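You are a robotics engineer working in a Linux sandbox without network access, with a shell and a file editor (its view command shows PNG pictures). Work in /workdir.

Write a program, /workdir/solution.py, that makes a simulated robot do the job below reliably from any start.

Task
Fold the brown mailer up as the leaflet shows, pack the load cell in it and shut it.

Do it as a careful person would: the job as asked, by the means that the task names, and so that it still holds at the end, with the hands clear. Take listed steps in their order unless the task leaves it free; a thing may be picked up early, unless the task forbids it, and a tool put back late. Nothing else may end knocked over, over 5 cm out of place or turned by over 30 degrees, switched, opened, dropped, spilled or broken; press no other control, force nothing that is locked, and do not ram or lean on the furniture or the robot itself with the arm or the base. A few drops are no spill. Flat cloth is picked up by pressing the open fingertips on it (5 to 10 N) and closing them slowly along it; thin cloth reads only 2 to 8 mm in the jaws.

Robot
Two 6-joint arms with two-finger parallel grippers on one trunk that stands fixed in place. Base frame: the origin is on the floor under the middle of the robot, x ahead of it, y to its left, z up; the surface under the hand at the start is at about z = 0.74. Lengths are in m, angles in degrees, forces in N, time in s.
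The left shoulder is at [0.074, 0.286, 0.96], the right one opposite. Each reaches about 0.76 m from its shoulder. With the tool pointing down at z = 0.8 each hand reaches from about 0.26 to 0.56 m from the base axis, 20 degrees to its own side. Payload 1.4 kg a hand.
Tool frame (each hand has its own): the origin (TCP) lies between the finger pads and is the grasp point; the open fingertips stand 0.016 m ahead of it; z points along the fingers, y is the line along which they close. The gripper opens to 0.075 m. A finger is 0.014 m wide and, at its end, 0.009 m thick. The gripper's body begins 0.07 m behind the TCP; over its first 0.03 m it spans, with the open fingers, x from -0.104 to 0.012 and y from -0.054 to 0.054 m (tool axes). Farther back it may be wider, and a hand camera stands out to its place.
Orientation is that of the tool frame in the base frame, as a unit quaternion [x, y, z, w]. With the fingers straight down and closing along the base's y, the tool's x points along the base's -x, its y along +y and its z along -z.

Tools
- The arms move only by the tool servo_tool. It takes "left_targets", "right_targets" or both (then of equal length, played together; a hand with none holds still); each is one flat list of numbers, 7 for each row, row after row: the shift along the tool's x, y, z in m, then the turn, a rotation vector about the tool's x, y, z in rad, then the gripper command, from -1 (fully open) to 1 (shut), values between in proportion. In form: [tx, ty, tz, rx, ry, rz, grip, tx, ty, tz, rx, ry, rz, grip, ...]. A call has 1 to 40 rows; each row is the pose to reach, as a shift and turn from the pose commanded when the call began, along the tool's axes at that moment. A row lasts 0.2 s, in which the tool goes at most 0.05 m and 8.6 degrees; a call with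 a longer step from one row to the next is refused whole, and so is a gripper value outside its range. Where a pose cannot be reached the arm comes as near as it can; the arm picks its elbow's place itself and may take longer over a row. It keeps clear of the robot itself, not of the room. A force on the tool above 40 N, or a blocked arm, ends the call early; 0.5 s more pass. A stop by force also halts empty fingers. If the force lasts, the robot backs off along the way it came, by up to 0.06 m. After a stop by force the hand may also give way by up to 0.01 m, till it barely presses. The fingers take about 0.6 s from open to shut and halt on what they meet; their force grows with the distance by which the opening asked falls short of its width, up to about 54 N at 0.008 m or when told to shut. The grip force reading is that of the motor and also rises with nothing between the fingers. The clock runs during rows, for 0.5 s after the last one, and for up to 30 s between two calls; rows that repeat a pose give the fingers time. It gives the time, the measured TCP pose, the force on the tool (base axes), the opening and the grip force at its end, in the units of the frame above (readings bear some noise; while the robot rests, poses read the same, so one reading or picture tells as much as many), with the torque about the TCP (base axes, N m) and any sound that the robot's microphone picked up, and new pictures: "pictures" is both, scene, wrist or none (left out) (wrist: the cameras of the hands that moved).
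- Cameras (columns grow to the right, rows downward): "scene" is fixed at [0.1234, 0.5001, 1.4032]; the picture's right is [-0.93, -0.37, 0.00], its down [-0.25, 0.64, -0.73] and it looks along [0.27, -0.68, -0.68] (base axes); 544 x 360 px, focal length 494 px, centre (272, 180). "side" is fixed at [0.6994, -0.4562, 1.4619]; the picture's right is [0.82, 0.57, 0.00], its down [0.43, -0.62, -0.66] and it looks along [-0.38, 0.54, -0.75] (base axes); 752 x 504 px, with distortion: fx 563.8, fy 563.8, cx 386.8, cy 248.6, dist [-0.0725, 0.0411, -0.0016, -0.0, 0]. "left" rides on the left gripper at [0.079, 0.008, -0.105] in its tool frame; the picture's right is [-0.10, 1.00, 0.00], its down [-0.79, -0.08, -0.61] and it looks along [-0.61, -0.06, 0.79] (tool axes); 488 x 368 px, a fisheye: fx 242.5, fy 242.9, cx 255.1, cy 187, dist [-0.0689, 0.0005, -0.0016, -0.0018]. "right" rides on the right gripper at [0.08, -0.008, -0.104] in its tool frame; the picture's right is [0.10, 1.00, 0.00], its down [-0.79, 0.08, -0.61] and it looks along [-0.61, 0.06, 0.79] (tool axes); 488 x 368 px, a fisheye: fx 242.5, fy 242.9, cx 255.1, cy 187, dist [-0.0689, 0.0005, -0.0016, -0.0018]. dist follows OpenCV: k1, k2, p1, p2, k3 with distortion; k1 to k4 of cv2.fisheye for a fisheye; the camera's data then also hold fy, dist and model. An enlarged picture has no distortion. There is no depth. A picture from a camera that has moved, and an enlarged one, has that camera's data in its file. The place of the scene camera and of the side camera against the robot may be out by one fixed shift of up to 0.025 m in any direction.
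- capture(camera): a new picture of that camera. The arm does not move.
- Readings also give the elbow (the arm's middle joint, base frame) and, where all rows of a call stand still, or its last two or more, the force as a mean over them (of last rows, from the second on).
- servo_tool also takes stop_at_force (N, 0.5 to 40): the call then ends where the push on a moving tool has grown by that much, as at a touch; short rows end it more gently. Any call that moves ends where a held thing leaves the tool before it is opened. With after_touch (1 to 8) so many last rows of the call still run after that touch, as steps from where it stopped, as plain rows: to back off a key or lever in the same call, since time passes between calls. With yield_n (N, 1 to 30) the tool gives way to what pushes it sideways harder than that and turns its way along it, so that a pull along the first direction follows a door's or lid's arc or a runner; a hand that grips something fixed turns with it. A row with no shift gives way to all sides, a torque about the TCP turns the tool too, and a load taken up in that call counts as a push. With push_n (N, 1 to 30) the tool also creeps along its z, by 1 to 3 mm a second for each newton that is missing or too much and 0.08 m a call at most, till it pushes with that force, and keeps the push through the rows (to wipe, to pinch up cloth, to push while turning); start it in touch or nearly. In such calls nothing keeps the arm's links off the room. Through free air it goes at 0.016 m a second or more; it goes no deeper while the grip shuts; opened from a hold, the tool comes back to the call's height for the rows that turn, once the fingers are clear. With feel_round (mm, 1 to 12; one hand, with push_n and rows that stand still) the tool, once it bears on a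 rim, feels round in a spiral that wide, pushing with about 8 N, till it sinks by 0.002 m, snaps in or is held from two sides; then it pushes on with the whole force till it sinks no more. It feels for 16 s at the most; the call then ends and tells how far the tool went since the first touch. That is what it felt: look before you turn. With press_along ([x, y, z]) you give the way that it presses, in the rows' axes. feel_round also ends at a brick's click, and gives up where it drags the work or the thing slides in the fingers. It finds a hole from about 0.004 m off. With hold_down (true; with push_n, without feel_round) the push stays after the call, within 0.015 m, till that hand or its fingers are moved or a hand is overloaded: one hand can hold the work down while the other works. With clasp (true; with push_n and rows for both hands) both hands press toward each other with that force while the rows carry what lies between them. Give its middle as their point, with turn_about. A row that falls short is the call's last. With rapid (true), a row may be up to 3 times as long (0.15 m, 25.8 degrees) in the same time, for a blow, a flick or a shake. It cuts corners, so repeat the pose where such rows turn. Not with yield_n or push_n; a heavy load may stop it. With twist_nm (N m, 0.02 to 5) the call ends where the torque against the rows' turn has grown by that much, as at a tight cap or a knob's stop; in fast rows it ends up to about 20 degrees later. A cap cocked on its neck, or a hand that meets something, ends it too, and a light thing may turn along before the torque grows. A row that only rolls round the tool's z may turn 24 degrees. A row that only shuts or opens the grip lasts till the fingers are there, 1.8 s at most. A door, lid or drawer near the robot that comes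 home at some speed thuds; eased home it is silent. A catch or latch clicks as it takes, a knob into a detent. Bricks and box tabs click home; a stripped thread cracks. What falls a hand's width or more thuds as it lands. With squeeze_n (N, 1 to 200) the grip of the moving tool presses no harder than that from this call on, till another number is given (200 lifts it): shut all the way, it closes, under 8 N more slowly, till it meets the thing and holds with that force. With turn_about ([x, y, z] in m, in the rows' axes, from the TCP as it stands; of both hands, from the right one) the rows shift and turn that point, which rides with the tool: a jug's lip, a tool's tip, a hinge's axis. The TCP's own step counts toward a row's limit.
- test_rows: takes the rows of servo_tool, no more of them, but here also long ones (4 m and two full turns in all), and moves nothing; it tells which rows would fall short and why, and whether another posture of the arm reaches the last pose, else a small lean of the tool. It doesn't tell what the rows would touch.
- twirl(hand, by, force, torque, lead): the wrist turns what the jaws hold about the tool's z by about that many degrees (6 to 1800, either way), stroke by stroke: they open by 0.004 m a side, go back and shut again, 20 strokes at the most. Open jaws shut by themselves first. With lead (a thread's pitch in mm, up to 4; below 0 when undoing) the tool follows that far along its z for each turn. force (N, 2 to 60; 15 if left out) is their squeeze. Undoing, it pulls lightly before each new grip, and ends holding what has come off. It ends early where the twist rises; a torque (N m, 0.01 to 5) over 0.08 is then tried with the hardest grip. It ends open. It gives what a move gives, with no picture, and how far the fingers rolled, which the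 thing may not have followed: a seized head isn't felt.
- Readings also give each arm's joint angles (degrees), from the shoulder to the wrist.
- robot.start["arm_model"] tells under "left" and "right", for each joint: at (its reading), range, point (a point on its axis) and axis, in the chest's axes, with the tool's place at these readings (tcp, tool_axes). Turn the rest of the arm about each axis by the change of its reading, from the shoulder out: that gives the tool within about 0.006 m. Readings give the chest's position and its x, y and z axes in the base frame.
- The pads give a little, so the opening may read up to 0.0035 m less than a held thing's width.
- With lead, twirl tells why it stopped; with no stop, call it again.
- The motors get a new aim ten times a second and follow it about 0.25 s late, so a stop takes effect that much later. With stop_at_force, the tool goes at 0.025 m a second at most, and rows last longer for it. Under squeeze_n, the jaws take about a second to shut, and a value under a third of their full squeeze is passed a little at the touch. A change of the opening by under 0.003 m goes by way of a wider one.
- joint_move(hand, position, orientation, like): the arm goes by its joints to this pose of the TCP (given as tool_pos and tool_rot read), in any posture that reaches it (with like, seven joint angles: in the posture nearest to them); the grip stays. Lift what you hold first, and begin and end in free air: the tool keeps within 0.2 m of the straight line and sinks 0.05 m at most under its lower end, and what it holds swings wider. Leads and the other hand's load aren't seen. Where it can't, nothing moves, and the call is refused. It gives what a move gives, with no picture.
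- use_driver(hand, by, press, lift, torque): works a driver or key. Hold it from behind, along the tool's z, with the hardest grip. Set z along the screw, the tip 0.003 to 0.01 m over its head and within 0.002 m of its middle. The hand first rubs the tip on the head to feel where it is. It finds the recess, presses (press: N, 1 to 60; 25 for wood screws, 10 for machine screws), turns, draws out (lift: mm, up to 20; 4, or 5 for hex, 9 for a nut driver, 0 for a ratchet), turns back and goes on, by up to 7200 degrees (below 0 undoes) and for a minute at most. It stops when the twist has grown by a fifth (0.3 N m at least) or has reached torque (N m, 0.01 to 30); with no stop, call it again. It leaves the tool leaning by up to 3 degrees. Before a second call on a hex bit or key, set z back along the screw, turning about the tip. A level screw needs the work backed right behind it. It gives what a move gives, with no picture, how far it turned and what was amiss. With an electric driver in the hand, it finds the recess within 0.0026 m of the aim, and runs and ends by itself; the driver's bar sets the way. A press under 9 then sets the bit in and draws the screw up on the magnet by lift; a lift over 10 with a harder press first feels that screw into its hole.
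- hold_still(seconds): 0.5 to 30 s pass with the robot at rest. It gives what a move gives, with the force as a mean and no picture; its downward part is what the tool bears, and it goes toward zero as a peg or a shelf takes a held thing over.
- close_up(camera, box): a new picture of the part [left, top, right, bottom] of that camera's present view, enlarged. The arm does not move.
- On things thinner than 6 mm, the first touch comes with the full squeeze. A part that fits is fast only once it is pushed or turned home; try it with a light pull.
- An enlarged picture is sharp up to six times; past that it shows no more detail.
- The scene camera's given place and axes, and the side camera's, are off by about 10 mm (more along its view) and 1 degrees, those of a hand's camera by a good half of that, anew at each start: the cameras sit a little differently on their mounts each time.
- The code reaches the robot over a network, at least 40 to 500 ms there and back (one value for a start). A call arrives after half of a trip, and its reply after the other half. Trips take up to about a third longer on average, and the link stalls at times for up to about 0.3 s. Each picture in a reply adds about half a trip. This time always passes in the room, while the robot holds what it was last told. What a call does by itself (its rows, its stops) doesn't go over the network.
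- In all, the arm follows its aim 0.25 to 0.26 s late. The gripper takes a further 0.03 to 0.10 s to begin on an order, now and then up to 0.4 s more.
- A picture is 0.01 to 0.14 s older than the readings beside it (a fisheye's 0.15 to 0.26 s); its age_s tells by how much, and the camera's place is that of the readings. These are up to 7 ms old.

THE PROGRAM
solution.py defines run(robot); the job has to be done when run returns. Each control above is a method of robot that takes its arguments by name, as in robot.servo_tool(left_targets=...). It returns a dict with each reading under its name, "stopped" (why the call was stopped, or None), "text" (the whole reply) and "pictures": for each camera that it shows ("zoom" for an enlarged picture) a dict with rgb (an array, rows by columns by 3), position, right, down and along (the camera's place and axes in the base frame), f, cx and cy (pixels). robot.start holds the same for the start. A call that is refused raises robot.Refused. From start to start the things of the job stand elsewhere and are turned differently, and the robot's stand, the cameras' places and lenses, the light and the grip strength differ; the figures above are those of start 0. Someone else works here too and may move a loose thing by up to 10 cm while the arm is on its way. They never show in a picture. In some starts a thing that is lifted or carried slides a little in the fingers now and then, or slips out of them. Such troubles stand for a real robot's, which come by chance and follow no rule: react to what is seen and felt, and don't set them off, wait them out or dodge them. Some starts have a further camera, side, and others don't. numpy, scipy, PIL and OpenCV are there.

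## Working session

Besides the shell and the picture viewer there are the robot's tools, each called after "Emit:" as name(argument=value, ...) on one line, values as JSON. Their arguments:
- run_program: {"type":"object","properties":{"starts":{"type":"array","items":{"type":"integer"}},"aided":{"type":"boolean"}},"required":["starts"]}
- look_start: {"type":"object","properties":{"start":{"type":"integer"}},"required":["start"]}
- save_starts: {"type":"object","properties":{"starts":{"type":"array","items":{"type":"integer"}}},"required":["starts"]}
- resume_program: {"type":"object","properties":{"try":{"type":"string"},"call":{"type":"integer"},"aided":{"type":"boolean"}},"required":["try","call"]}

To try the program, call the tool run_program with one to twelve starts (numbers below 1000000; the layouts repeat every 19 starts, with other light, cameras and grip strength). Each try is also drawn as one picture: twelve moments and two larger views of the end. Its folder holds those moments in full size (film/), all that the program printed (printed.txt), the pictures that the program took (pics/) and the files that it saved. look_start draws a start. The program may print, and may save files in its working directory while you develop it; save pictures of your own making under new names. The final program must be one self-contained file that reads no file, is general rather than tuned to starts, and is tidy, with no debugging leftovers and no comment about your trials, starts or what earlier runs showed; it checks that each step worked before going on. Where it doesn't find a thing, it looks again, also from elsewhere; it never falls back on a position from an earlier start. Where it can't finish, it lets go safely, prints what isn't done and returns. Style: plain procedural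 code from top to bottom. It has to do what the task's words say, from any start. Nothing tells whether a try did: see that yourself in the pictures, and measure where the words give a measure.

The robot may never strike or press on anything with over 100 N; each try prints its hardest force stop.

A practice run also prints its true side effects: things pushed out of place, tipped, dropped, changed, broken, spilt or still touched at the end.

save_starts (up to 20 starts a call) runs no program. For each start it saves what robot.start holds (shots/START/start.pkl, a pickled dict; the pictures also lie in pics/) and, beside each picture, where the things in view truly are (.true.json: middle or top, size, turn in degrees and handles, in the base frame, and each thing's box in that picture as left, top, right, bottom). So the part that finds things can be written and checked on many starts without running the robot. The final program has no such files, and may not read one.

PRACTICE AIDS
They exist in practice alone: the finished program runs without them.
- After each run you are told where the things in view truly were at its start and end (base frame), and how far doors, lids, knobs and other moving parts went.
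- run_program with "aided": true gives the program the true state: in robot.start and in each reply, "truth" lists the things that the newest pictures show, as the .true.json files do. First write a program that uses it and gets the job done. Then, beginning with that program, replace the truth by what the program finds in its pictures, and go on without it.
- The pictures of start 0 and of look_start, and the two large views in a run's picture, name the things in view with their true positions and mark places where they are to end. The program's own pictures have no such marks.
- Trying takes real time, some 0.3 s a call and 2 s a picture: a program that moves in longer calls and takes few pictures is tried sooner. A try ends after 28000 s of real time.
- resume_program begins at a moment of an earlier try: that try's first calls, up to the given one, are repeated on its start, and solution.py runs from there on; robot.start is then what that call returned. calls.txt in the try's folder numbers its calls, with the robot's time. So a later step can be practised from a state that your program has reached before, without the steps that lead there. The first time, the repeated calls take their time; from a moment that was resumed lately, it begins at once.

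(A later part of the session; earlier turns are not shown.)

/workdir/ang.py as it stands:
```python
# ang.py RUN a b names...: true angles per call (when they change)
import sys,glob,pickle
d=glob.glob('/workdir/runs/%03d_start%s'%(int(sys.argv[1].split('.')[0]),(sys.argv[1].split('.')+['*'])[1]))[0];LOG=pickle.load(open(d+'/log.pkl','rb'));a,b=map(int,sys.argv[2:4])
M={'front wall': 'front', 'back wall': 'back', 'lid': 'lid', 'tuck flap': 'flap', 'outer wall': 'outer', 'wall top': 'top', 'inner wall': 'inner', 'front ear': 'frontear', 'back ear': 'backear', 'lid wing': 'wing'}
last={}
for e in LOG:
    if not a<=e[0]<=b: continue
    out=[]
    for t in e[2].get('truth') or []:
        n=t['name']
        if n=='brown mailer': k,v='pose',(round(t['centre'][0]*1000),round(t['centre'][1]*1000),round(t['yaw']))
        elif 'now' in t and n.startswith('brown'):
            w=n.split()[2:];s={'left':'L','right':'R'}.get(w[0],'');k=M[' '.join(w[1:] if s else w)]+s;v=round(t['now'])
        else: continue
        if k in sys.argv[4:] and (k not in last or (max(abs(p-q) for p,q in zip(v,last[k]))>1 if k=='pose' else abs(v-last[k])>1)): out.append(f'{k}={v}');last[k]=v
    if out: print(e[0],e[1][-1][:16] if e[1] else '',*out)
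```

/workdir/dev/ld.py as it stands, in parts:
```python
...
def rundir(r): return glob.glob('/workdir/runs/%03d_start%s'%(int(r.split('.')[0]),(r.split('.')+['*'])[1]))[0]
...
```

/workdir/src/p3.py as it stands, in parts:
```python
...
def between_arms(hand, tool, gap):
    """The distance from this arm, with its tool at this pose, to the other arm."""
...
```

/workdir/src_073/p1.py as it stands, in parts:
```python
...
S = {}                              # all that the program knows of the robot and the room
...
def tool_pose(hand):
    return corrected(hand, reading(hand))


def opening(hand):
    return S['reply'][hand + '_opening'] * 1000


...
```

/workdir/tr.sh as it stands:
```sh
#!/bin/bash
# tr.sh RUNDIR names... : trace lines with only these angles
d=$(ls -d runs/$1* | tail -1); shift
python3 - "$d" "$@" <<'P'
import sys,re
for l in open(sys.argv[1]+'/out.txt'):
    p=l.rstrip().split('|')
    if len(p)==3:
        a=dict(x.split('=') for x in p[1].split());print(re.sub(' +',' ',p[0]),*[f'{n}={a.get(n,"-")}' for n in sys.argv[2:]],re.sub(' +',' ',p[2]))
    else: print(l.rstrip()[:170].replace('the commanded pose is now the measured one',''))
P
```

```bash
cd /workdir; ./tr.sh 073_start10 front back lid flap wingL wingR | sed -n '/== 12/,$p' | cut -c1-190 | head -70; for r in 056 057 058 059 061 062 063; do echo $r; grep -E "flap=" runs/${r}_start10/out.txt | head -3 | cut -c1-200; done
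```

```text
== 12 shut the lid call 313 t 662.1
  316 look l [425 114 -88] [  7.1 -11.1  -1.3] front=88/89 back=86/86 q 0.96
 319 shut_lid:1762 l[-118 52 97] g36.0  front=89 back=86 lid=- flap=- wingL=- wingR=-  [418 125 741] -87.0 0
 321 shut_lid:1762 l[-48 49 84] g36.0  front=89 back=86 lid=- flap=- wingL=- wingR=-  [418 125 741] -87.0 0
 323 shut_lid:1762 l[-47 49 85] g2.2  front=89 back=86 lid=- flap=- wingL=- wingR=-  [417 125 741] -87.0 0
 325 shut_lid:1762 l[-47 49 84] g2.2  front=89 back=86 lid=- flap=- wingL=- wingR=-  [417 125 741] -87.0 0
  327 look r [425 116 -88] [ 7.8 -8.8 -1.4] front=89/89 back=84/86 q 0.94
 330 fold_wing:1654 r[123 75 101] g0.3  front=- back=86 lid=- flap=- wingL=- wingR=-  [417 125 741] -87.0 0
 332 fold_wing:1655 r[49 50 88] g38.4  front=- back=86 lid=- flap=- wingL=- wingR=136  [415 126 741] -88.0 0
 334 fold_wing:1658 r[31 41 94] g19.7  front=- back=86 lid=- flap=- wingL=- wingR=156  [414 126 741] -88.0 0
 336 fold_wing:1660 r[33 47 93] g5.5  front=- back=86 lid=- flap=- wingL=- wingR=172  [414 126 741] -88.0 0
 338 shut_lid:1762 l[-45 48 86] g2.2  front=- back=86 lid=- flap=- wingL=- wingR=172  [414 126 741] -88.0 0
 340 shut_lid:1762 l[-45 49 86] g36.1  front=- back=86 lid=- flap=- wingL=- wingR=172  [414 126 741] -88.0 0
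 342 shut_lid:1762 l[-153 48 142] g36.1  front=89 back=86 lid=- flap=- wingL=- wingR=172  [414 126 741] -88.0 0
 344 shut_lid:1762 r[34 48 90] g5.5  front=89 back=86 lid=- flap=- wingL=- wingR=172  [414 126 741] -88.0 0
  346 look l [422 115 -90] [  7.8 -10.8  -1.6] front=88/89 back=86/86 wingR=172/172 q 0.96
 349 fold_wing:1654 l[-125 72 98] g0.2  front=89 back=85 lid=- flap=- wingL=- wingR=172  [414 126 741] -88.0 0
 351 fold_wing:1655 l[-47 49 90] g38.2  front=- back=85 lid=- flap=- wingL=131 wingR=172  [414 126 741] -88.0 0
 353 fold_wing:1658 l[-34 43 91] g20.2  front=- back=84 lid=- flap=- wingL=150 wingR=172  [414 126 741] -88.0 0
 355 fold_wing:1660 l[-37 48 91] g5.9  front=- back=84 lid=- flap=- wingL=172 wingR=172  [413 126 741] -88.0 0
 357 shut_lid:1762 l[-36 32 90] g52.0  front=- back=84 lid=- flap=- wingL=89 wingR=172  [412 125 741] -87.0 0
 359 shut_lid:1762 l[-102 30 94] g52.0  front=- back=84 lid=- flap=- wingL=89 wingR=172  [412 125 741] -87.0 0
 361 shut_lid:1762 l[-133 29 138] g52.0  front=89 back=84 lid=- flap=- wingL=89 wingR=172  [412 125 741] -87.0 0
  363 look l [420 114 -89] [  8.3 -11.   -1.5] front=86/89 back=85/84 wingL=91/89 q 0.96
 366 fold_flap:1730 l[-78 55 155] g36.0  front=89 back=84 lid=- flap=- wingL=89 wingR=172  [412 125 741] -87.0 0
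 368 fold_flap:1731 l[ -8 53 148] g36.0  front=89 back=84 lid=- flap=- wingL=89 wingR=172  [413 125 741] -87.0 0
 370 fold_flap:1732 l[ -7 55 147] g1.9  front=89 back=84 lid=- flap=- wingL=89 wingR=172  [413 126 741] -87.0 0
 372 fold_flap:1733 l[-11 46 139] g2.0  front=89 back=81 lid=6 flap=72 wingL=89 wingR=172  [415 125 743] -85.0 1
 374 fold_flap:1734 l[ -9 50 146] g2.0  front=89 back=82 lid=5 flap=39 wingL=89 wingR=172  [414 123 743] -86.0 1
 376 fold_flap:1736 l[ -9 49 145] g35.8  front=89 back=82 lid=4 flap=24 wingL=89 wingR=172  [412 124 742] -87.0 1
 378 fold_flap:1737 l[-39 24 191] g35.8  front=88 back=82 lid=4 flap=23 wingL=89 wingR=172  [412 125 742] -88.0 0
  380 look l [419 113 -89] [  8.5 -11.7  -1.2] front=87/88 back=82/82 flap=30/22 q 0.97
 383 fold_flap:1749 l[ -6 64 178] g0.0  front=88 back=81 lid=3 flap=22 wingL=89 wingR=172  [411 125 741] -88.0 0
 385 fold_flap:1753 l[ -5 57 172] g9.0 r[32 54 84] g5.5  front=88 back=81 lid=3 flap=28 wingL=89 wingR=172  [411 125 741] -88.0 0
 387 fold_flap:1753 l[ -6 62 172] g29.9 r[32 54 84] g5.9  front=88 back=81 lid=4 flap=32 wingL=89 wingR=172  [411 124 741] -87.0 0
 389 fold_flap:1753 l[ -6 68 170] g43.5 r[32 54 84] g5.9  front=88 back=81 lid=4 flap=34 wingL=89 wingR=172  [411 124 741] -87.0 0
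 391 fold_flap:1753 l[ -4 77 161] g43.7 r[32 53 84] g5.9  front=88 back=81 lid=3 flap=29 wingL=89 wingR=172  [411 124 741] -87.0 0
 393 fold_flap:1753 l[ -3 78 160] g41.8 r[31 52 84] g5.9  front=88 back=81 lid=3 flap=28 wingL=89 wingR=172  [411 124 741] -87.0 0
 395 fold_flap:1755 l[ -2 72 156] g26.8 r[31 53 84] g6.1  front=88 back=81 lid=3 flap=25 wingL=89 wingR=172  [411 124 741] -87.0 0
 397 shut_lid:1764 r[31 53 87] g6.1  front=88 back=81 lid=3 flap=26 wingL=89 wingR=172  [411 124 741] -87.0 0
 399 shut_lid:1765 r[31 39 88] g51.9  front=88 back=81 lid=3 flap=27 wingL=89 wingR=104  [411 124 741] -87.0 0
 401 shut_lid:1765 r[99 39 89] g51.9  front=88 back=81 lid=6 flap=46 wingL=89 wingR=104  [411 124 741] -87.0 0
 403 shut_lid:1765 r[129 37 138] g51.9  front=- back=81 lid=6 flap=46 wingL=89 wingR=104  [411 124 741] -87.0 0
 406 shut_lid:1772 l[ -2 5 128] g27.3  front=88 back=89 lid=30 flap=56 wingL=89 wingR=104  [411 124 741] -87.0 0
 408 shut_lid:1772 l[ -3 -18 106] g29.5  front=88 back=90 lid=51 flap=45 wingL=89 wingR=103  [412 125 741] -87.0 0
 410 shut_lid:1772 l[ -3 -30 84] g33.6  front=88 back=90 lid=66 flap=43 wingL=89 wingR=103  [412 125 741] -87.0 0
 412 shut_lid:1772 l[ -6 -42 67] g32.5  front=88 back=91 lid=75 flap=41 wingL=89 wingR=103  [412 125 741] -87.0 0
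 414 shut_lid:1772 l[ -7 -43 58] g37.3  front=88 back=92 lid=81 flap=37 wingL=89 wingR=103  [412 125 741] -88.0 0
 416 shut_lid:1777 l[ -6 -51 68] g60.6  front=88 back=92 lid=76 flap=37 wingL=89 wingR=103  [413 125 741] -88.0 0
 418 shut_lid:1778 l[ -7 -54 55] g60.3  front=88 back=92 lid=86 flap=21 wingL=89 wingR=103  [413 124 741] -88.0 0
 420 shut_lid:1780 l[-33 -51 122] g60.8  front=88 back=92 lid=50 flap=30 wingL=89 wingR=103  [413 125 741] -88.0 0
  422 look l [421 113 -90] [  7.9 -11.6  -1.9] front=86/88 back=93/92 lid=50/50 flap=63/30 wingL=93/89 wingR=95/103 q 0.93
>> 422 Trying to shut the lid: the lid does not stay shut.
  430 look l [421 114 -90] [  7.8 -11.3  -2. ] front=86/88 back=93/92 flap=60/30 q 0.93
 433 shut_lid:1762 l[-117 12 84] g36.0  front=88 back=92 lid=50 flap=30 wingL=89 wingR=103  [413 125 741] -88.0 0
 435 shut_lid:1762 l[-48 13 75] g36.0  front=88 back=92 lid=50 flap=30 wingL=99 wingR=103  [421 110 741] -86.0 0
 437 shut_lid:1762 l[-47 12 73] g0.2  front=88 back=92 lid=54 flap=30 wingL=129 wingR=103  [425 106 741] -86.0 0
>> 437 Trying to shut the lid: the left hand missed the lid.
  445 look l [432  94 -88] [  7.  -11.8  -2. ] front=87/88 back=92/92 flap=58/30 q 0.94
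 448 shut_lid:1762 l[-117 12 84] g35.8  front=88 back=92 lid=50 flap=30 wingL=89 wingR=103  [425 106 741] -86.0 0
 450 shut_lid:1762 l[-48 11 75] g35.8  front=88 back=92 lid=50 flap=30 wingL=98 wingR=103  [431 90 741] -84.0 0
 452 shut_lid:1762 l[-47 11 74] g0.0  front=88 back=92 lid=50 flap=30 wingL=89 wingR=103  [441 79 741] -83.0 0
>> 452 Trying to shut the lid: the left hand missed the lid.
FAILED 12
056
50 t 458.1 l [ -7.9  68.2 180. ] F [ 1.6 -3.5 -6.8] | front=85.9 back=79.6 lid=5.8 wingL=92.1 wingR=172.0 flap=17.0 | [0.465, 0.094, 0.741] -86.0 0
90 t 460.1 l [ -5.5  80.3 177.5] F [  2.3  -0.6 -10.3] | front=85.9 back=79.6 lid=5.9 wingL=92.1 wingR=172.0 flap=15.0 | [0.464, 0.094, 0.741] -85.0 0
130 t 461.5 l [ -5.3  85.3 167.1] F [  2.7   1.5 -11.1] | front=85.8 back=79.6 lid=5.6 wingL=92.1 wingR=172.0 flap=13.9 | [0.465, 0.094, 0.741] -86.0 0
057
50 t 457.1 l [-10.3  75.9 162.4] F [ 1.5 -4.2 -1.5] | front=86.0 back=80.4 lid=6.4 wingL=91.4 wingR=172.0 flap=12.9 | [0.465, 0.095, 0.741] -86.0 0
90 t 458.8 l [ -9.2  85.7 164.4] F [ 2.4 -1.9 -6.1] | front=85.9 back=80.4 lid=6.5 wingL=91.4 wingR=172.0 flap=11.7 | [0.465, 0.095, 0.741] -86.0 0
105 t 459.9 l [ -9.5  87.1 164.4] F [ 3.  -0.8 -7.8] | front=85.9 back=80.4 lid=6.5 wingL=91.4 wingR=172.0 flap=9.4 | [0.465, 0.095, 0.741] -86.0 0
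058
10 t 456.6 l [ -9.5  58.7 159.4] F [ 0.3 -4.   1. ] | front=86.0 back=80.0 lid=6.7 wingL=91.4 wingR=172.0 flap=11.1 | [0.469, 0.097, 0.741] -88.0 0
30 t 458.3 l [-17.5  51.1 154. ] F [ 1.5 -6.7 -0.6] | front=85.9 back=80.0 lid=8.0 wingL=91.4 wingR=172.0 flap=14.3 | [0.467, 0.096, 0.741] -86.0 0
50 t 459.9 l [-19.3  49.  152.8] F [ 2.1 -6.1 -3.4] | front=85.9 back=80.2 lid=8.1 wingL=91.4 wingR=172.0 flap=15.8 | [0.466, 0.096, 0.741] -86.0 0
059
10 t 457.0 l [ -6.3  63.2 164. ] F [-0.  -3.8  0.6] | front=86.0 back=80.0 lid=6.6 wingL=91.4 wingR=172.0 flap=11.0 | [0.469, 0.097, 0.741] -88.0 0
22 t 458.9 l [ -9.1  54.4 161.7] F [ 0.1 -6.2 -0.2] | front=85.9 back=80.0 lid=7.7 wingL=91.4 wingR=172.0 flap=15.2 | [0.467, 0.097, 0.741] -87.0 0
35 t 460.1 l [-16.1  49.7 159. ] F [ 1.5 -6.1 -1.6] | front=85.9 back=80.1 lid=7.9 wingL=91.4 wingR=172.0 flap=18.1 | [0.466, 0.096, 0.741] -86.0 0
061
10 1.9 t 458.3 l [ -5.6  58.8 145.1] F [ 0.2  0.5 -0.7] | front=85.9 back=80.2 lid=5.9 wingL=91.4 wingR=172.0 flap=9.2 | [0.468, 0.096, 0.741] -87.0 0
20 1.9 t 460.1 l [ -6.1  57.2 144. ] F [ 0.2  0.6 -0.6] | front=85.9 back=80.1 lid=5.4 wingL=91.4 wingR=172.0 flap=19.3 | [0.467, 0.096, 0.741] -87.0 0
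30 1.9 t 461.7 l [ -6.5  55.8 142.5] F [ 0.2  0.6 -0.5] | front=85.8 back=79.9 lid=5.1 wingL=91.4 wingR=172.0 flap=29.3 | [0.466, 0.095, 0.741] -86.0 0
062
60 32.3 t 500.5 l [ -1.8 -31.6  70.6] F [-0.3 -1.4 -1.5] | front=79.2 back=88.1 lid=70.7 wingL=91.4 wingR=103.3 flap=90.0 | [0.463, 0.096, 0.741] -87.0 0
70 37.6 t 502.4 l [ -0.8 -30.9  66.3] F [ 0.6  0.1 -5. ] | front=78.9 back=88.1 lid=72.0 wingL=91.4 wingR=103.3 flap=91.1 | [0.462, 0.096, 0.741] -87.0 0
open t 504.4 l [ -0.9 -42.   69.6] F [-0.  -2.1 -1.5] | front=78.7 back=88.2 lid=71.5 wingL=91.4 wingR=103.3 flap=89.8 | [0.458, 0.096, 0.741] -86.0 0
063
on t 528.1 l [-25.6 -37.4  41.6] F [ 0.4 -1.4 -7.6] | front=78.6 back=88.2 lid=95.0 wingL=91.3 wingR=103.3 flap=83.6 | [0.456, 0.096, 0.741] -85.0 0
56 60.3 t 529.3 l [-25.9 -29.4  43.3] F [ 0.4  0.6 -7.5] | front=78.7 back=86.7 lid=96.5 wingL=91.3 wingR=103.3 flap=81.9 | [0.456, 0.096, 0.741] -85.0 0
50 51.3 t 530.5 l [-26.1 -27.   44.3] F [ 0.7  1.  -8.1] | front=86.0 back=88.9 lid=94.3 wingL=91.3 wingR=103.3 flap=84.7 | [0.456, 0.096, 0.741] -85.0 0
```

```bash
cd /workdir; python3 - <<'E'
exec(open('dev/ld.py').read())
np.set_printoptions(precision=1)
for run,a,b in (('73.10',382,402),('78.0',384,404)):
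    LOG=pickle.load(open(rundir(run)+'/log.pkl','rb'))
    for e in LOG:
        if a<=e[0]<=b and 'left_tool_pos' in e[2]:
            r=e[2];S.update(e[4]);S['reply']=r
            print(e[0],'L',np.array(r['left_wrist_force']),'R',np.array(r['right_wrist_force']),'arms %.0f'%between_arms('left',tool_pose('left'),opening('left')),{k:v for k,v in r.items() if not k.endswith(('pos','rot','force','torque','opening','angles','elbow','axes','position')) and k not in('truth','pictures','clock') and v})
E
```

```text
382 L [ 0.4 -1.2 -0.1] R [-1.5 -1.2  5.2] arms 42 {"left joints allow a turn about the tool's z of": [40.0, -190.0]}
384 L [4.6 0.9 1.9] R [0.3 0.  5.7] arms 40 {"left joints allow a turn about the tool's z of": [50.0, -190.0], "right joints allow a turn about the tool's z of": [150.0, -80.0]}
386 L [2.5 1.4 4.2] R [-5.3 -3.   5.8] arms 39 {"left joints allow a turn about the tool's z of": [50.0, -190.0], "right joints allow a turn about the tool's z of": [150.0, -80.0]}
388 L [-0.2  1.7  6.2] R [-1.8 -2.2  4.9] arms 38 {"left joints allow a turn about the tool's z of": [50.0, -190.0], "right joints allow a turn about the tool's z of": [150.0, -80.0]}
390 L [2.8 1.1 6.5] R [-2.6 -2.4  6.7] arms 32 {"left joints allow a turn about the tool's z of": [50.0, -190.0], "right joints allow a turn about the tool's z of": [150.0, -80.0]}
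392 L [-1.4  1.4  8.8] R [1.8 0.9 5.9] arms 31 {"left joints allow a turn about the tool's z of": [50.0, -190.0], "right joints allow a turn about the tool's z of": [150.0, -80.0]}
394 L [-0.1  1.8  5.1] R [-0.8 -0.9  5.7] arms 31 {"left joints allow a turn about the tool's z of": [50.0, -190.0], "right joints allow a turn about the tool's z of": [150.0, -80.0]}
396 L [0.1 1.3 5.2] R [-1.4 -2.3  0.1] arms 31 {"right joints allow a turn about the tool's z of": [150.0, -80.0]}
398 L [-2.3  2.1  3.4] R [ 3.6  1.5 -1.4] arms 31 {"right joints allow a turn about the tool's z of": [150.0, -80.0]}
400 L [-0.3  0.7  4.8] R [ 3.9  1.7 -1.7] arms 80 {"right joints allow a turn about the tool's z of": [160.0, -70.0]}
402 L [-1.2  1.7  4.1] R [-8.1  0.8 -0.4] arms 95 {"right joints allow a turn about the tool's z of": [170.0, -60.0]}
384 L [ 0.7 -0.2  1.7] R [-1.1  0.1  5.8] arms 42 {"left joints allow a turn about the tool's z of": [50.0, -190.0]}
386 L [ 7.2 -0.1  1.2] R [-3.4  0.8  5.1] arms 43 {"left joints allow a turn about the tool's z of": [50.0, -190.0], "right joints allow a turn about the tool's z of": [170.0, -70.0]}
388 L [ 1.1  2.7 -0.3] R [-1.3 -2.6  5.7] arms 43 {"left joints allow a turn about the tool's z of": [50.0, -190.0], "right joints allow a turn about the tool's z of": [170.0, -70.0]}
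390 L [-5.4  5.4  0.9] R [ 1.  -2.1  6.8] arms 41 {"left joints allow a turn about the tool's z of": [50.0, -30.0], "right joints allow a turn about the tool's z of": [170.0, -70.0]}
392 L [1.6 3.1 3.4] R [ 9.7 -0.2  4.2] arms 37 {"left joints allow a turn about the tool's z of": [50.0, -30.0], "right joints allow a turn about the tool's z of": [170.0, -70.0]}
394 L [-7.7  6.1  4.3] R [-5.  -0.2  6. ] arms 35 {"left joints allow a turn about the tool's z of": [50.0, -20.0], "right joints allow a turn about the tool's z of": [170.0, -70.0]}
396 L [3.8 1.7 3.5] R [-1.  -0.2  6.2] arms 37 {"left joints allow a turn about the tool's z of": [50.0, -10.0], "right joints allow a turn about the tool's z of": [170.0, -70.0]}
398 L [-12.4   5.2  -0.5] R [ 5.  -3.2 -0.4] arms 35 {"right joints allow a turn about the tool's z of": [170.0, -70.0]}
400 L [-2.1  2.4  0.6] R [ 4.6 -1.1 -2.4] arms 26 {"right joints allow a turn about the tool's z of": [170.0, -70.0]}
402 L [-5.5  4.5  0. ] R [-12.4   4.1   2.4] arms 79 {"right joints allow a turn about the tool's z of": [50.0, -40.0]}
404 L [-2.7  3.7  1.2] R [ 9.3 -2.3 -1.5] arms 102 {"right joints allow a turn about the tool's z of": [30.0, -40.0]}
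```

```bash
cd /workdir; for r in 058 060 061 062; do echo $r; cat runs/${r}_start10/out.txt | cut -c1-150 | tail -22; done; tail -40 runs/061_start10/solution.py
```

```text
058
pre t 454.6 l [ -9.6  83.7 164.4] F [-0.1  0.1 -0.3] | front=86.1 back=80.2 lid=5.8 wingL=91.4 wingR=172.0 | [0.468, 0.096, 0.741] -87.0 0
10 t 456.6 l [ -9.5  58.7 159.4] F [ 0.3 -4.   1. ] | front=86.0 back=80.0 lid=6.7 wingL=91.4 wingR=172.0 flap=11.1 | [0.469, 0.097, 0.741] -88.0 0
[ -5.   59.  165.9] [39.4 55.5 83.7]
30 t 458.3 l [-17.5  51.1 154. ] F [ 1.5 -6.7 -0.6] | front=85.9 back=80.0 lid=8.0 wingL=91.4 wingR=172.0 flap=14.3 | [0.467, 0.096, 0.741] -86.0 0
[ -5.   48.2 163.5] [39.5 54.3 83.8]
50 t 459.9 l [-19.3  49.  152.8] F [ 2.1 -6.1 -3.4] | front=85.9 back=80.2 lid=8.1 wingL=91.4 wingR=172.0 flap=15.8 | [0.466, 0.096, 0.741] -86.0 0
[ -5.   38.8 157.5] [39.  53.7 83.6]
70 t 461.3 l [-18.4  50.1 151.1] F [ 2.3 -4.5 -5.7] | front=85.8 back=80.3 lid=8.0 wingL=91.4 wingR=172.0 flap=16.1 | [0.466, 0.096, 0.741] -86.0 0
[ -5.   32.  148.7] [38.4 52.4 83.7]
90 t 462.7 l [-17.7  54.  151.1] F [ 2.8 -2.5 -8.7] | front=85.8 back=80.3 lid=7.7 wingL=91.4 wingR=172.0 flap=15.1 | [0.466, 0.096, 0.741] -86.0 0
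[ -5.   28.6 138.1] [36.9 51.8 83.8]
105 t 464.4 l [-17.5  62.2 152.7] F [  3.3  -0.9 -10.5] | front=85.7 back=80.3 lid=7.4 wingL=91.4 wingR=172.0 flap=11.3 | [0.466, 0.096, 0.741] -86.0 
[ -5.   28.6 129.7] [36.2 50.6 83.7]
  File "solution.py", line 33, in run
  File "solution.py", line 739, in main
AssertionError
== mark end call 296 t 464.4
060
  File "solution.py", line 33, in run
  File "solution.py", line 742, in main
  File "solution.py", line 721, in enter
  File "solution.py", line 429, in command
    if ik(h,C)[1]<0.5 or m<-5: raise RuntimeError(f'out of reach {h} {q} {k["p"]}')
RuntimeError: out of reach left [  8.9  65.   12.6  99.6  51.5 -70.8] [-41.9  65.5 200.9]
== mark end call 280 t 451.8
061
51 t 476.4 l [ -7.4  37.3 159.7] F [ 0.6 -1.9 -2.9] | front=85.4 back=79.1 lid=5.2 wingL=91.4 wingR=172.0 flap=45.4 | [0.463, 0.093, 0.742] -89.0 1
    [ -5.   36.6 158.2] [ 0.9 -2.  -2.8] [2.2 7.6 2.7]
55 t 477.8 l [ -8.5  29.9 154.3] F [ 0.7 -3.3 -4.3] | front=85.3 back=79.1 lid=6.0 wingL=91.4 wingR=172.0 flap=56.1 | [0.464, 0.093, 0.742] -88.0 1
    [ -5.   35.3 156.8] [ 2.2  3.8 -2.1] [-190.1   62.   -49. ]
70 t 479.2 l [ -9.   22.8 141.4] F [ 0.2 -2.7 -3.6] | front=85.3 back=79.1 lid=6.5 wingL=91.4 wingR=172.0 flap=81.7 | [0.464, 0.093, 0.742] -88.0 1
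    [ -5.   30.2 149.5] [ 4.5 14.4  1.6] [-447.7  166.7 -137.3]
90 t 480.6 l [ -9.9  24.4 132.6] F [ 0.4 -1.1 -4.7] | front=85.3 back=79.1 lid=5.9 wingL=91.4 wingR=172.0 flap=96.4 | [0.464, 0.093, 0.742] -88.0 0
    [ -5.   26.6 138.3] [ 2.6  8.7 -2. ] [-252.5   85.2  -80. ]
105 t 482.3 l [ -9.2  31.6 127.4] F [ 0.5 -0.2 -5.2] | front=85.2 back=79.1 lid=5.4 wingL=91.4 wingR=172.0 flap=108.2 | [0.464, 0.093, 0.741] -88.0 0
    [ -5.   26.6 129.4] [ 3.1 11.6 -2.1] [-306.   101.2  -95.8]
vee 27.1 t 484.1 l [ -0.6  48.9 134.1] F [ 0.4 -0.3 -0.3] | front=85.2 back=79.1 lid=4.7 wingL=91.4 wingR=172.0 flap=105.8 | [0.464, 0.093, 0.741] -88
== mark vee call 315 t 484.1
off t 488.4 r [103.7  34.2  87.3] F [0.1 0.4 0.9] | front=85.1 back=79.1 lid=5.2 wingL=91.4 wingR=103.5 flap=104.2 | [0.464, 0.095, 0.741] -88.0 0
wing t 489.6 l [ -1.   48.9 134.5] F [ 0.4 -0.2 -0.4] | front=85.1 back=79.1 lid=5.2 wingL=91.4 wingR=103.5 flap=104.0 | [0.464, 0.095, 0.741] -88.0 0
== mark offR call 321 t 489.6
20 27.0 t 491.6 l [ -0.1  28.7 131.5] F [ 0.9 -0.9 -2.8] | front=85.0 back=81.3 lid=14.6 wingL=91.4 wingR=103.5 flap=98.5 | [0.464, 0.095, 0.741] -88.
35 27.9 t 493.7 l [  0.4   7.5 116.6] F [ 0.7 -0.2 -3.2] | front=82.7 back=88.0 lid=22.1 wingL=91.4 wingR=103.4 flap=109.0 | [0.464, 0.095, 0.741] -88
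50 30.0 t 495.8 l [  1.6  -1.5 103.9] F [ 0.8 -0.1 -4.1] | front=82.5 back=88.8 lid=30.6 wingL=91.4 wingR=103.3 flap=116.8 | [0.464, 0.095, 0.741] -88
65 34.8 t 497.9 l [ 1.4 -9.5 89.3] F [ 1.1  1.  -5.5] | front=82.4 back=89.9 lid=40.8 wingL=91.4 wingR=103.2 flap=118.3 | [0.464, 0.095, 0.741] -88.0 
75 34.8 t 499.3 l [  3.  -12.8  77.1] F [ 0.7  1.1 -4.7] | front=82.3 back=90.0 lid=54.1 wingL=91.4 wingR=103.1 flap=114.9 | [0.467, 0.094, 0.741] -87
== mark in call 331 t 499.3
== mark end call 333 t 499.3
062
60 32.3 t 500.5 l [ -1.8 -31.6  70.6] F [-0.3 -1.4 -1.5] | front=79.2 back=88.1 lid=70.7 wingL=91.4 wingR=103.3 flap=90.0 | [0.463, 0.096, 0.741] -87.
70 37.6 t 502.4 l [ -0.8 -30.9  66.3] F [ 0.6  0.1 -5. ] | front=78.9 back=88.1 lid=72.0 wingL=91.4 wingR=103.3 flap=91.1 | [0.462, 0.096, 0.741] -87.
open t 504.4 l [ -0.9 -42.   69.6] F [-0.  -2.1 -1.5] | front=78.7 back=88.2 lid=71.5 wingL=91.4 wingR=103.3 flap=89.8 | [0.458, 0.096, 0.741] -86.0 0
82 t 505.8 l [ -0.8 -43.9  63.1] F [ 0.4 -1.5 -3.7] | front=78.6 back=88.2 lid=79.1 wingL=91.4 wingR=103.3 flap=90.2 | [0.458, 0.096, 0.741] -86.0 0
90 t 507.2 l [ -0.8 -45.6  53.2] F [ 0.1 -1.5 -3.7] | front=78.6 back=88.2 lid=91.0 wingL=91.4 wingR=103.3 flap=86.1 | [0.458, 0.096, 0.741] -86.0 0
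90 t 509.0 l [ -3.3 -48.6  49. ] F [-0.  -2.4 -7.2] | front=78.6 back=88.2 lid=95.0 wingL=91.4 wingR=103.3 flap=83.7 | [0.458, 0.096, 0.741] -86.0 0
== mark down call 343 t 509.0
off t 513.0 l [-29.2 -49.8 101.6] F [-0.2 -0.1  1.7] | front=78.6 back=88.2 lid=94.9 wingL=91.3 wingR=103.3 flap=83.6 | [0.458, 0.096, 0.741] -86.0 0
later t 523.8 l [-29.2 -49.6 102. ] F [-0.2 -0.2  1.6] | front=78.6 back=88.2 lid=94.9 wingL=91.3 wingR=103.3 flap=83.6 | [0.458, 0.096, 0.741] -86.0 
== mark off call 347 t 523.8
== mark end call 351 t 531.2

def enter(h,k):
    C,g=command(h,k);resync(h,C)
def flap_R(t): return rx(t)@lean(180,180,30)
def vee(A,t,r=28,f=1.5,open_by=0):
    """Fingers astride lid and flap: front finger on the flap, rear finger on the lid."""
    R=flap_R(t);K,e,n=hinge('flap',A,-5);a=np.radians(A['flap']);m=np.cos(a)*n-np.sin(a)*e
    P=K+r*(np.cos(a)*e+np.sin(a)*n)-1.4*m;side=np.sign(R[:,1]@n)
    cr=np.array([7*np.tanh(8*(R.T@n)[0]),0,0]);cf=np.array([7*np.tanh(8*(R.T@m)[0]),0,0])
    gap=-((K-1.4*n-P-R@(cr-cf))@n)/abs(R[:,1]@n)
    rear=P+R@(cr-cf)-side*gap*R[:,1];gap+=open_by
    return key(rear,R,cr+[0,-side*gap/2,17.5],gap,f*n,dict(A))
def flap_pinch(A,a,gap=0,r=10,tilt=30,F=(0,0,0)):
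    B={**A,'flap':a};P=frames(B)['flap'];R=rx(A['back']+A['lid']+a-90)@lean(180,180,tilt)
    return key(apply(P,mm(-5,177.6+r,0))*1000,R,END,gap,F,B)
def wrench(h,pt=END):
    q=ik(h,reading(h))[0];tau=STIFF*np.radians(ik(h,S['cmd'][h])[0]-q);T=fk(h,q)
    Jw=np.array([Rot.from_matrix(fk(h,q+np.eye(6)[k]*1e-3)[:3,:3]@T[:3,:3].T).as_rotvec() for k in range(6)]).T/np.radians(1e-3)
    w=np.linalg.solve(np.r_[jac(h,q,pt),Jw].T,tau);R=S['M'][:3,:3].T;return R@w[:3],R@w[3:]*100
def main():
    S['only']='front back lid flap wingL wingR'.split();retruth();h='left'
    A=lid_state();H=lambda F:clamp('wingR',A,134,wing_R('right',A),0,30,-2.8,F=F)
    P=lambda *a,**k:flap_pinch(A,*a,tilt=38,**k);k=P(0,36)
    enter(h,shift(k,(-100,0,15)));do(h,shift(k,(-70,0,12)),hold=1);do(h,k,step=.01,hold=1);do(h,P(0),squeeze_n=50,hold=1);see('pinch %.1f'%opening(h),h)
    for a in (10,20,30,45,60,75):
        do(h,P(a),turn=5,hold=1);see('%d %.1f'%(a,opening(h)),h);say('   ',*wrench(h))
    mark('bent')
    do(h,P(55),P(40),turn=5,hold=1);see('40',h);say('   ',*wrench(h));k=P(40,36);do(h,k,squeeze_n=200);do(h,back_off(k,50),step=.015);see('rest',h)
    a=max(tang()['flap'],25)
    ks=[curl('flap',A,-5,flap_R(t),[s],34)[0] for *s,t in ((a,0,12,0,20),(a+8,10,0,3,20),(55,30,0,5.5,15),(70,44,0,6,10),(90,44,0,6,8),(105,42,0,6,5))]
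    do(h,shift(back_off(k,50),(0,0,20)),shift(ks[0],(0,0,25)),ks[0],hold=1)
    for k in ks[1:]:
        do2([k],[H((0,-.6*k['F'][1],-7))],step=.01,hold=1);see('%d'%(k['ang']['flap']),h,k['pt']);say('   ',k['p'],*wrench(h,k['pt']))
    V=lambda l,b,t,r,**k:vee({**A,'lid':l,'flap':b},t,r,**k)
    assert tang()['flap']>80 or __name__=='dry'
    do2([V(A['lid'],108,0,26,f=0)],[H((0,0,-7))],step=.008,turn=4,hold=2,squeeze_n=30);see('vee %.1f'%opening(h),h);mark('vee')
    do('right',H((0,0,0)),hold=1);off_wing('right',A);see('wing',h,move=True);mark('offR')
    for a in ((20,112,0,26),(35,115,0,26),(50,115,5,26),(65,115,10,24),(75,112,15,22)):
        do(h,V(*a),step=.008,turn=4,hold=1);see('%d %.1f'%(a[0],opening(h)),h)
    mark('in');snap('scene',.12);snap('side',.12)
```

```bash
cd /workdir; for s in 10 12 0 5; do echo "-- $s"; ./tr.sh 073_start$s front back lid frontearL backearL outerL topL innerL | sed -n '/== 9/,/== 11/p' | cut -c1-200 | head -34; done
```

```text
-- 10
== 9 roll the left side wall over call 211 t 455.6
  213 look r [425 113 -88] [ 8.7 -8.5 -1.9] front=92/89 back=64/64 q 0.97
  223 look l [426 113 -88] [  8.3 -10.5  -1.9] front=87/89 back=65/64 q 0.92
  ! 250 ['seat_tab'] heard click
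  255 look r [424 111 -89] [ 8.9 -6.4 -1.1] front=57/56 back=89/92 lid=4/1 outerL=88/90 topL=83/79 innerL=103/101 q 0.89
  266 look l [425 112 -88] [  8.3 -11.6  -2. ] front=88/88 back=92/92 outerL=90/-99 topL=82/79 innerL=98/100 q 0.96
== 10 roll the right side wall over call 266 t 557.4
  268 look l [426 113 -88] [  8.7 -11.5  -0.9] front=88/88 back=92/92 q 0.96
  278 look r [426 115 -89] [ 8.6 -8.  -1.7] front=90/89 back=92/91 q 0.98
  ! 287 ['seat_tab'] heard click
  293 look r [428 116 -89] [ 10.7 -10.1  -1.5] front=87/89 back=85/86 outerR=90/89 topR=84/82 innerR=104/-99 q 0.99
== 11 pack the load cell call 293 t 614.3
-- 12
== 9 roll the left side wall over call 189 t 422.4
  191 look r [428  78 -88] [-1.6  7.7  0.9] front=85/89 back=62/60 q 0.99
  201 look l [429  76 -88] [-1.8  3.6  1. ] front=91/89 back=61/60 q 0.94
  235 look r [436  71 -88] [-0.1  6.6  0.6] front=55/56 back=70/60 lid=-12/0 outerL=88/89 topL=80/72 innerL=100/108 q 0.88
  245 look l [435  70 -87] [-1.2  3.7  0.5] front=87/89 back=63/60 outerL=90/90 topL=85/77 innerL=103/102 q 0.94
== 10 roll the right side wall over call 245 t 523.1
  247 look l [435  69 -87] [-1.4  3.5  0.5] front=87/89 back=63/60 q 0.95
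  257 look r [437  73 -88] [-1.9  6.6  0.4] front=88/89 back=63/60 q 0.99
  ! 263 ['seat_with_lid_drawn'] stopped stopped in row 4 (right hand): the held thing left the tool; 
  ! 273 ['seat_with_lid_drawn'] stopped stopped in row 3 (right hand): the held thing left the tool; 
  ! 277 ['seat_with_lid_drawn'] stopped stopped in row 2 (right hand): the held thing left the tool; 
  ! 282 ['seat_tab'] stopped stopped in row 2 (right hand): the held thing left the tool; 
  ! 291 ['seat_tab'] right hand out of reach, approached as far as the arm can row 2 (row 2: the arm would meet the other arm; short by 0.003 m and 3.0 degrees)
   refused joint_move ['seat_with_lid_drawn', 'seat_tab', 'set_aim'] it found no way there; nothing moved
  ! 294 ['seat_tab'] the right forearm leant on something, up to 5 N
  ! 295 ['seat_tab'] right hand out of reach, approached as far as the arm can row 1 (row 1: the arm would meet the other arm; short by 0.003 m and 2.0 degrees)
   refused joint_move ['seat_with_lid_drawn', 'seat_tab', 'set_aim'] it found no way there; nothing moved
  302 look l [436  79 -88] [-1.2  5.8  1.1] front=74/77 back=84/74 lid=-0/13 outerR=87/90 topR=80/75 innerR=101/105 q 0.70 0.85
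  312 look r [428  71 -89] [-2.8  6.3  0.7] front=85/89 back=74/69 outerR=98/90 topR=90/79 innerR=98/100 q 0.92
== 11 pack the load cell call 312 t 634.7
-- 0
== 9 roll the left side wall over call 231 t 584.8
  233 look r [424  45 -87] [-3.8 -0.6 -0.1] front=98/89 back=61/62 backearR=72/87 q 0.89
  243 look l [428  45 -87] [-2.9 -2.2 -1.3] front=92/88 back=63/62 backearR=72/87 q 0.91
  ! 254 ['let_go'] stopped stopped in row 1 (left hand): the held thing left the tool; 
  ! 255 ['set_aim'] stopped stopped (left hand): the held thing left the tool; 
  ! 255 ['set_aim'] stopped (left hand) the held thing left the tool; 
  ! 265 ['seat_tab'] stopped stopped in row 2 (left hand): the held thing left the tool; 
  287 look r [429  42 -88] [5.  3.8 3.1] front=55/56 back=81/90 lid=4/1 outerL=87/90 topL=80/77 innerL=100/104 q 0.59 0.63 0.57 0.20 0.78
  301 look l [428  44 -87] [-2.7 -2.8 -0.5] front=90/90 back=73/78 outerL=93/90 outerR=39/4 topL=91/77 innerL=100/102 frontearR=85/1 backearR=72/87 q 0.72 0.61 0.61
== 10 roll the right side wall over call 301 t 748.8
  307 look l [431  44 -86] [ 0.3 -2.7  1. ] front=87/90 back=73/78 outerR=35/4 frontearR=85/1 backearR=72/86 q 0.56 0.56 0.61 0.52 0.53
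  321 look r [431  53 -89] [1.3 7.2 0.2] front=89/90 back=77/78 frontearR=85/2 backearR=72/86 q 0.67 0.73 0.68
>> 341 Trying to roll the right side wall over: the right inner wall did not come down.
  351 look l [434  47 -91] [-3.  -2.8 -0.7] front=76/76 back=79/78 outerR=27/-99 topR=-4/-99 innerR=-3/-99 q 0.87
  358 look r [436  44 -95] [-2.5  0.  -0. ] front=88/86 back=77/78 frontearR=85/23 q 0.90
>> 375 Trying to roll the right side wall over: the right inner wall did not come down.
  385 look l [425  47 -98] [-3.2 -3.7 -0.6] front=77/76 back=80/80 outerR=16/-99 topR=7/-99 innerR=6/-99 q 0.85
  392 look r [ 424   46 -101] [-2.6 -0.3 -0.1] front=87/87 back=80/78 frontearR=85/22 backearR=72/87 q 0.96
>> 412 Trying to roll the right side wall over: the right inner wall did not come down.
  ! 414 ['stand_back'] left hand out of reach, approached as far as the arm can row 5 (row 5: joint 6 at its end (1 is at the shoulder); short by 0.01 m and 0.0 degrees)
FAILED 10
-- 5
== 9 roll the left side wall over call 263 t 585.2
  265 look r [432 213 -90] [-3.1  1.  -0.3] front=88/88 back=62/64 q 0.96
  275 look l [432 209 -91] [-2.8 -4.4 -0.8] front=90/91 back=63/64 q 0.91
  ! 284 ['seat_with_lid_drawn'] stopped stopped in row 4 (left hand): the held thing left the tool; 
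  ! 295 ['seat_with_lid_drawn'] stopped stopped in row 3 (left hand): the held thing left the tool; 
  ! 300 ['seat_tab'] stopped stopped in row 2 (left hand): the held thing left the tool; 
  ! 310 ['seat_tab'] heard click
  317 look r [433 198 -91] [ 1.5 -3.9  1.8] front=57/56 back=88/92 lid=1/1 outerL=88/90 topL=81/80 innerL=100/101 frontearL=71/89 q 0.74 0.86
  330 look l [437 207 -90] [-0.2 -3.5  0.2] front=87/87 back=90/91 outerL=90/90 outerR=44/11 topL=86/79 innerL=102/100 frontearL=71/89 frontearR=79/56 q 0.76 0.84
== 10 roll the right side wall over call 330 t 712.9
  332 look l [436 210 -90] [-1.  -0.6  0.1] front=88/87 back=92/91 outerR=42/11 frontearL=71/89 frontearR=79/56 q 0.82
  342 look r [436 209 -92] [-4.2 -2.  -0.8] front=89/88 back=93/91 frontearL=71/89 frontearR=79/56 q 0.82
>> 349 Trying to roll the right side wall over: the right inner wall did not come down.
  361 look l [440 214 -91] [-2.3 -1.5 -1. ] front=88/79 back=91/91 outerR=28/-99 topR=-0/-99 innerR=-1/-99 frontearL=71/89 q 0.76 0.84
  368 look r [442 215 -92] [-2.6  0.4 -1.1] front=87/88 back=90/91 topR=-0/29 frontearL=71/89 q 0.85
>> 375 Trying to roll the right side wall over: the right inner wall did not come down.
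  387 look l [ 421  229 -101] [-1.8 -4.3 -0.7] front=80/79 back=86/87 outerR=44/-99 topR=52/-99 innerR=65/4 frontearL=71/89 q 0.78 0.77
  394 look r [426 234 -99] [-1.8 -1.1  0.1] front=91/88 back=85/87 innerR=65/4 frontearL=71/89 q 0.95
>> 401 Trying to roll the right side wall over: the right inner wall did not come down.
FAILED 10
```

```bash
cd /workdir; python3 ang.py 73.5 275 332 front back lid outerR frontearR outerL topL innerL pose; echo; python3 ang.py 73.0 243 301 front back lid outerR frontearR outerL topL innerL pose; echo;  python3 ang.py 73.10 223 266 front back lid outerR frontearR outerL topL innerL pose
```

```text
275 glance pose=(435, 213, -90) frontearR=85 front=91 outerR=43 back=64 lid=0 outerL=1 topL=1
276 lift_side innerL=0
278 lift_side pose=(437, 214, -90) frontearR=82 front=88
280 lift_side pose=(437, 211, -90) innerL=7 frontearR=85 front=91 topL=9 outerR=41 outerL=15
281 lift_side outerL=73
282 tuck_side pose=(439, 211, -90) outerL=88 topL=98 innerL=24
283 tuck_side innerL=48
284 seat_with_lid_dr innerL=87 topL=77
289 let_go innerL=85 topL=79 frontearR=78 front=76
293 seat_with_lid_dr lid=8 back=76
294 seat_with_lid_dr innerL=90 outerL=90 front=58 lid=2 back=83
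295 seat_with_lid_dr pose=(440, 209, -90) innerL=102 topL=72
296 set_aim innerL=100
297 set_aim innerL=102 back=86
298 seat_with_lid_dr innerL=100
299 seat_with_lid_dr pose=(435, 207, -94) lid=5 back=91
300 seat_tab front=56
301 set_aim innerL=107 topL=69
304 seat_tab innerL=111
306 seat_tab pose=(437, 200, -89) innerL=109 topL=71
307 seat_tab pose=(439, 195, -86)
308 seat_tab pose=(441, 193, -85) innerL=104 topL=76
309 seat_tab innerL=102 topL=78
310 seat_tab pose=(430, 199, -93) topL=80
312 seat_with_lid_dr pose=(430, 201, -93) lid=1
318 grip_wall pose=(431, 203, -92)
321 pinch_shut pose=(432, 205, -92) frontearR=57 front=64 outerR=39
322 hold_front pose=(442, 214, -88) frontearR=55 front=88 outerR=9
323 hold_front pose=(438, 215, -90) front=84 outerR=15
324 leave_side pose=(437, 213, -90) innerL=100 front=86 outerR=12
329 snapshot pose=(437, 211, -90)

243 glance pose=(431, 47, -86) frontearR=83 front=88 outerR=43 back=62 lid=0 outerL=1
244 lift_side innerL=1 topL=1
246 lift_side pose=(430, 49, -86) frontearR=81 front=86
248 lift_side pose=(429, 46, -87) innerL=6 frontearR=83 front=89 topL=8 outerL=16
249 lift_side outerL=73
250 tuck_side outerL=89 topL=98 innerL=27
251 tuck_side innerL=46
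252 seat_with_lid_dr innerL=64 topL=96
254 let_go pose=(432, 43, -87) innerL=75 topL=88 frontearR=81 front=80
261 seat_with_lid_dr pose=(430, 42, -89) lid=10 back=73
262 seat_with_lid_dr innerL=87 topL=80 front=78 lid=8 back=75
263 seat_with_lid_dr innerL=96 topL=75 lid=3 front=58 back=79
264 seat_with_lid_dr pose=(428, 40, -90) innerL=98 topL=73 lid=5 back=90
265 seat_tab innerL=104 topL=71
269 seat_tab innerL=108
271 seat_tab pose=(428, 34, -85) innerL=106 topL=74
272 seat_tab pose=(431, 29, -83) topL=76
273 seat_tab pose=(433, 27, -82) innerL=104
275 seat_tab pose=(423, 30, -91) lid=3 front=56
276 seat_tab pose=(427, 33, -88)
277 seat_tab pose=(429, 29, -85)
278 seat_tab pose=(432, 25, -83) outerL=91 innerL=102 topL=78
279 seat_tab pose=(424, 36, -91) innerL=104
284 snapshot pose=(424, 38, -91)
286 snapshot lid=1
289 grip_wall pose=(425, 40, -91)
290 grip_wall frontearR=76
291 pinch_shut pose=(426, 43, -91) frontearR=4 front=66 outerR=4
292 hold_front pose=(431, 48, -88) frontearR=2 front=89
293 leave_side innerL=102 back=78

223 glance pose=(418, 123, -86) frontearR=83 front=89 outerR=43 back=64 lid=0 outerL=1
224 lift_side innerL=0 topL=0
226 lift_side pose=(420, 126, -85) frontearR=81 front=86
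228 lift_side pose=(420, 123, -86) innerL=7 frontearR=83 front=89 topL=8 outerL=15
229 lift_side outerL=74
230 tuck_side outerL=88 topL=97 innerL=25
231 tuck_side innerL=48
232 seat_with_lid_dr innerL=74 topL=88
234 let_go frontearR=81 front=81
237 seat_with_lid_dr pose=(422, 124, -85)
238 seat_with_lid_dr pose=(421, 123, -87) lid=9 back=73
239 seat_with_lid_dr pose=(421, 121, -87) innerL=92 topL=77 front=56 lid=5 back=76
240 seat_with_lid_dr innerL=100 topL=72 lid=2 back=79
241 seat_with_lid_dr pose=(418, 121, -89) innerL=103 topL=70 lid=4 back=91
242 seat_tab innerL=107 outerL=90
243 seat_tab innerL=109
244 seat_tab lid=6
245 seat_tab pose=(422, 112, -84) topL=73
246 seat_tab pose=(425, 107, -82) innerL=107
247 seat_tab pose=(430, 103, -81) innerL=105 topL=75
248 seat_tab topL=77
249 seat_tab pose=(417, 112, -88) innerL=102 lid=4
250 seat_tab pose=(418, 113, -85) topL=79
251 seat_tab pose=(415, 116, -88)
252 seat_with_lid_dr lid=1
257 grip_wall outerR=41
259 pinch_shut pose=(415, 118, -88) front=64
260 hold_front pose=(422, 126, -85) frontearR=85 front=91
261 hold_front pose=(417, 125, -86) frontearR=81 front=87
262 leave_side innerL=100
```

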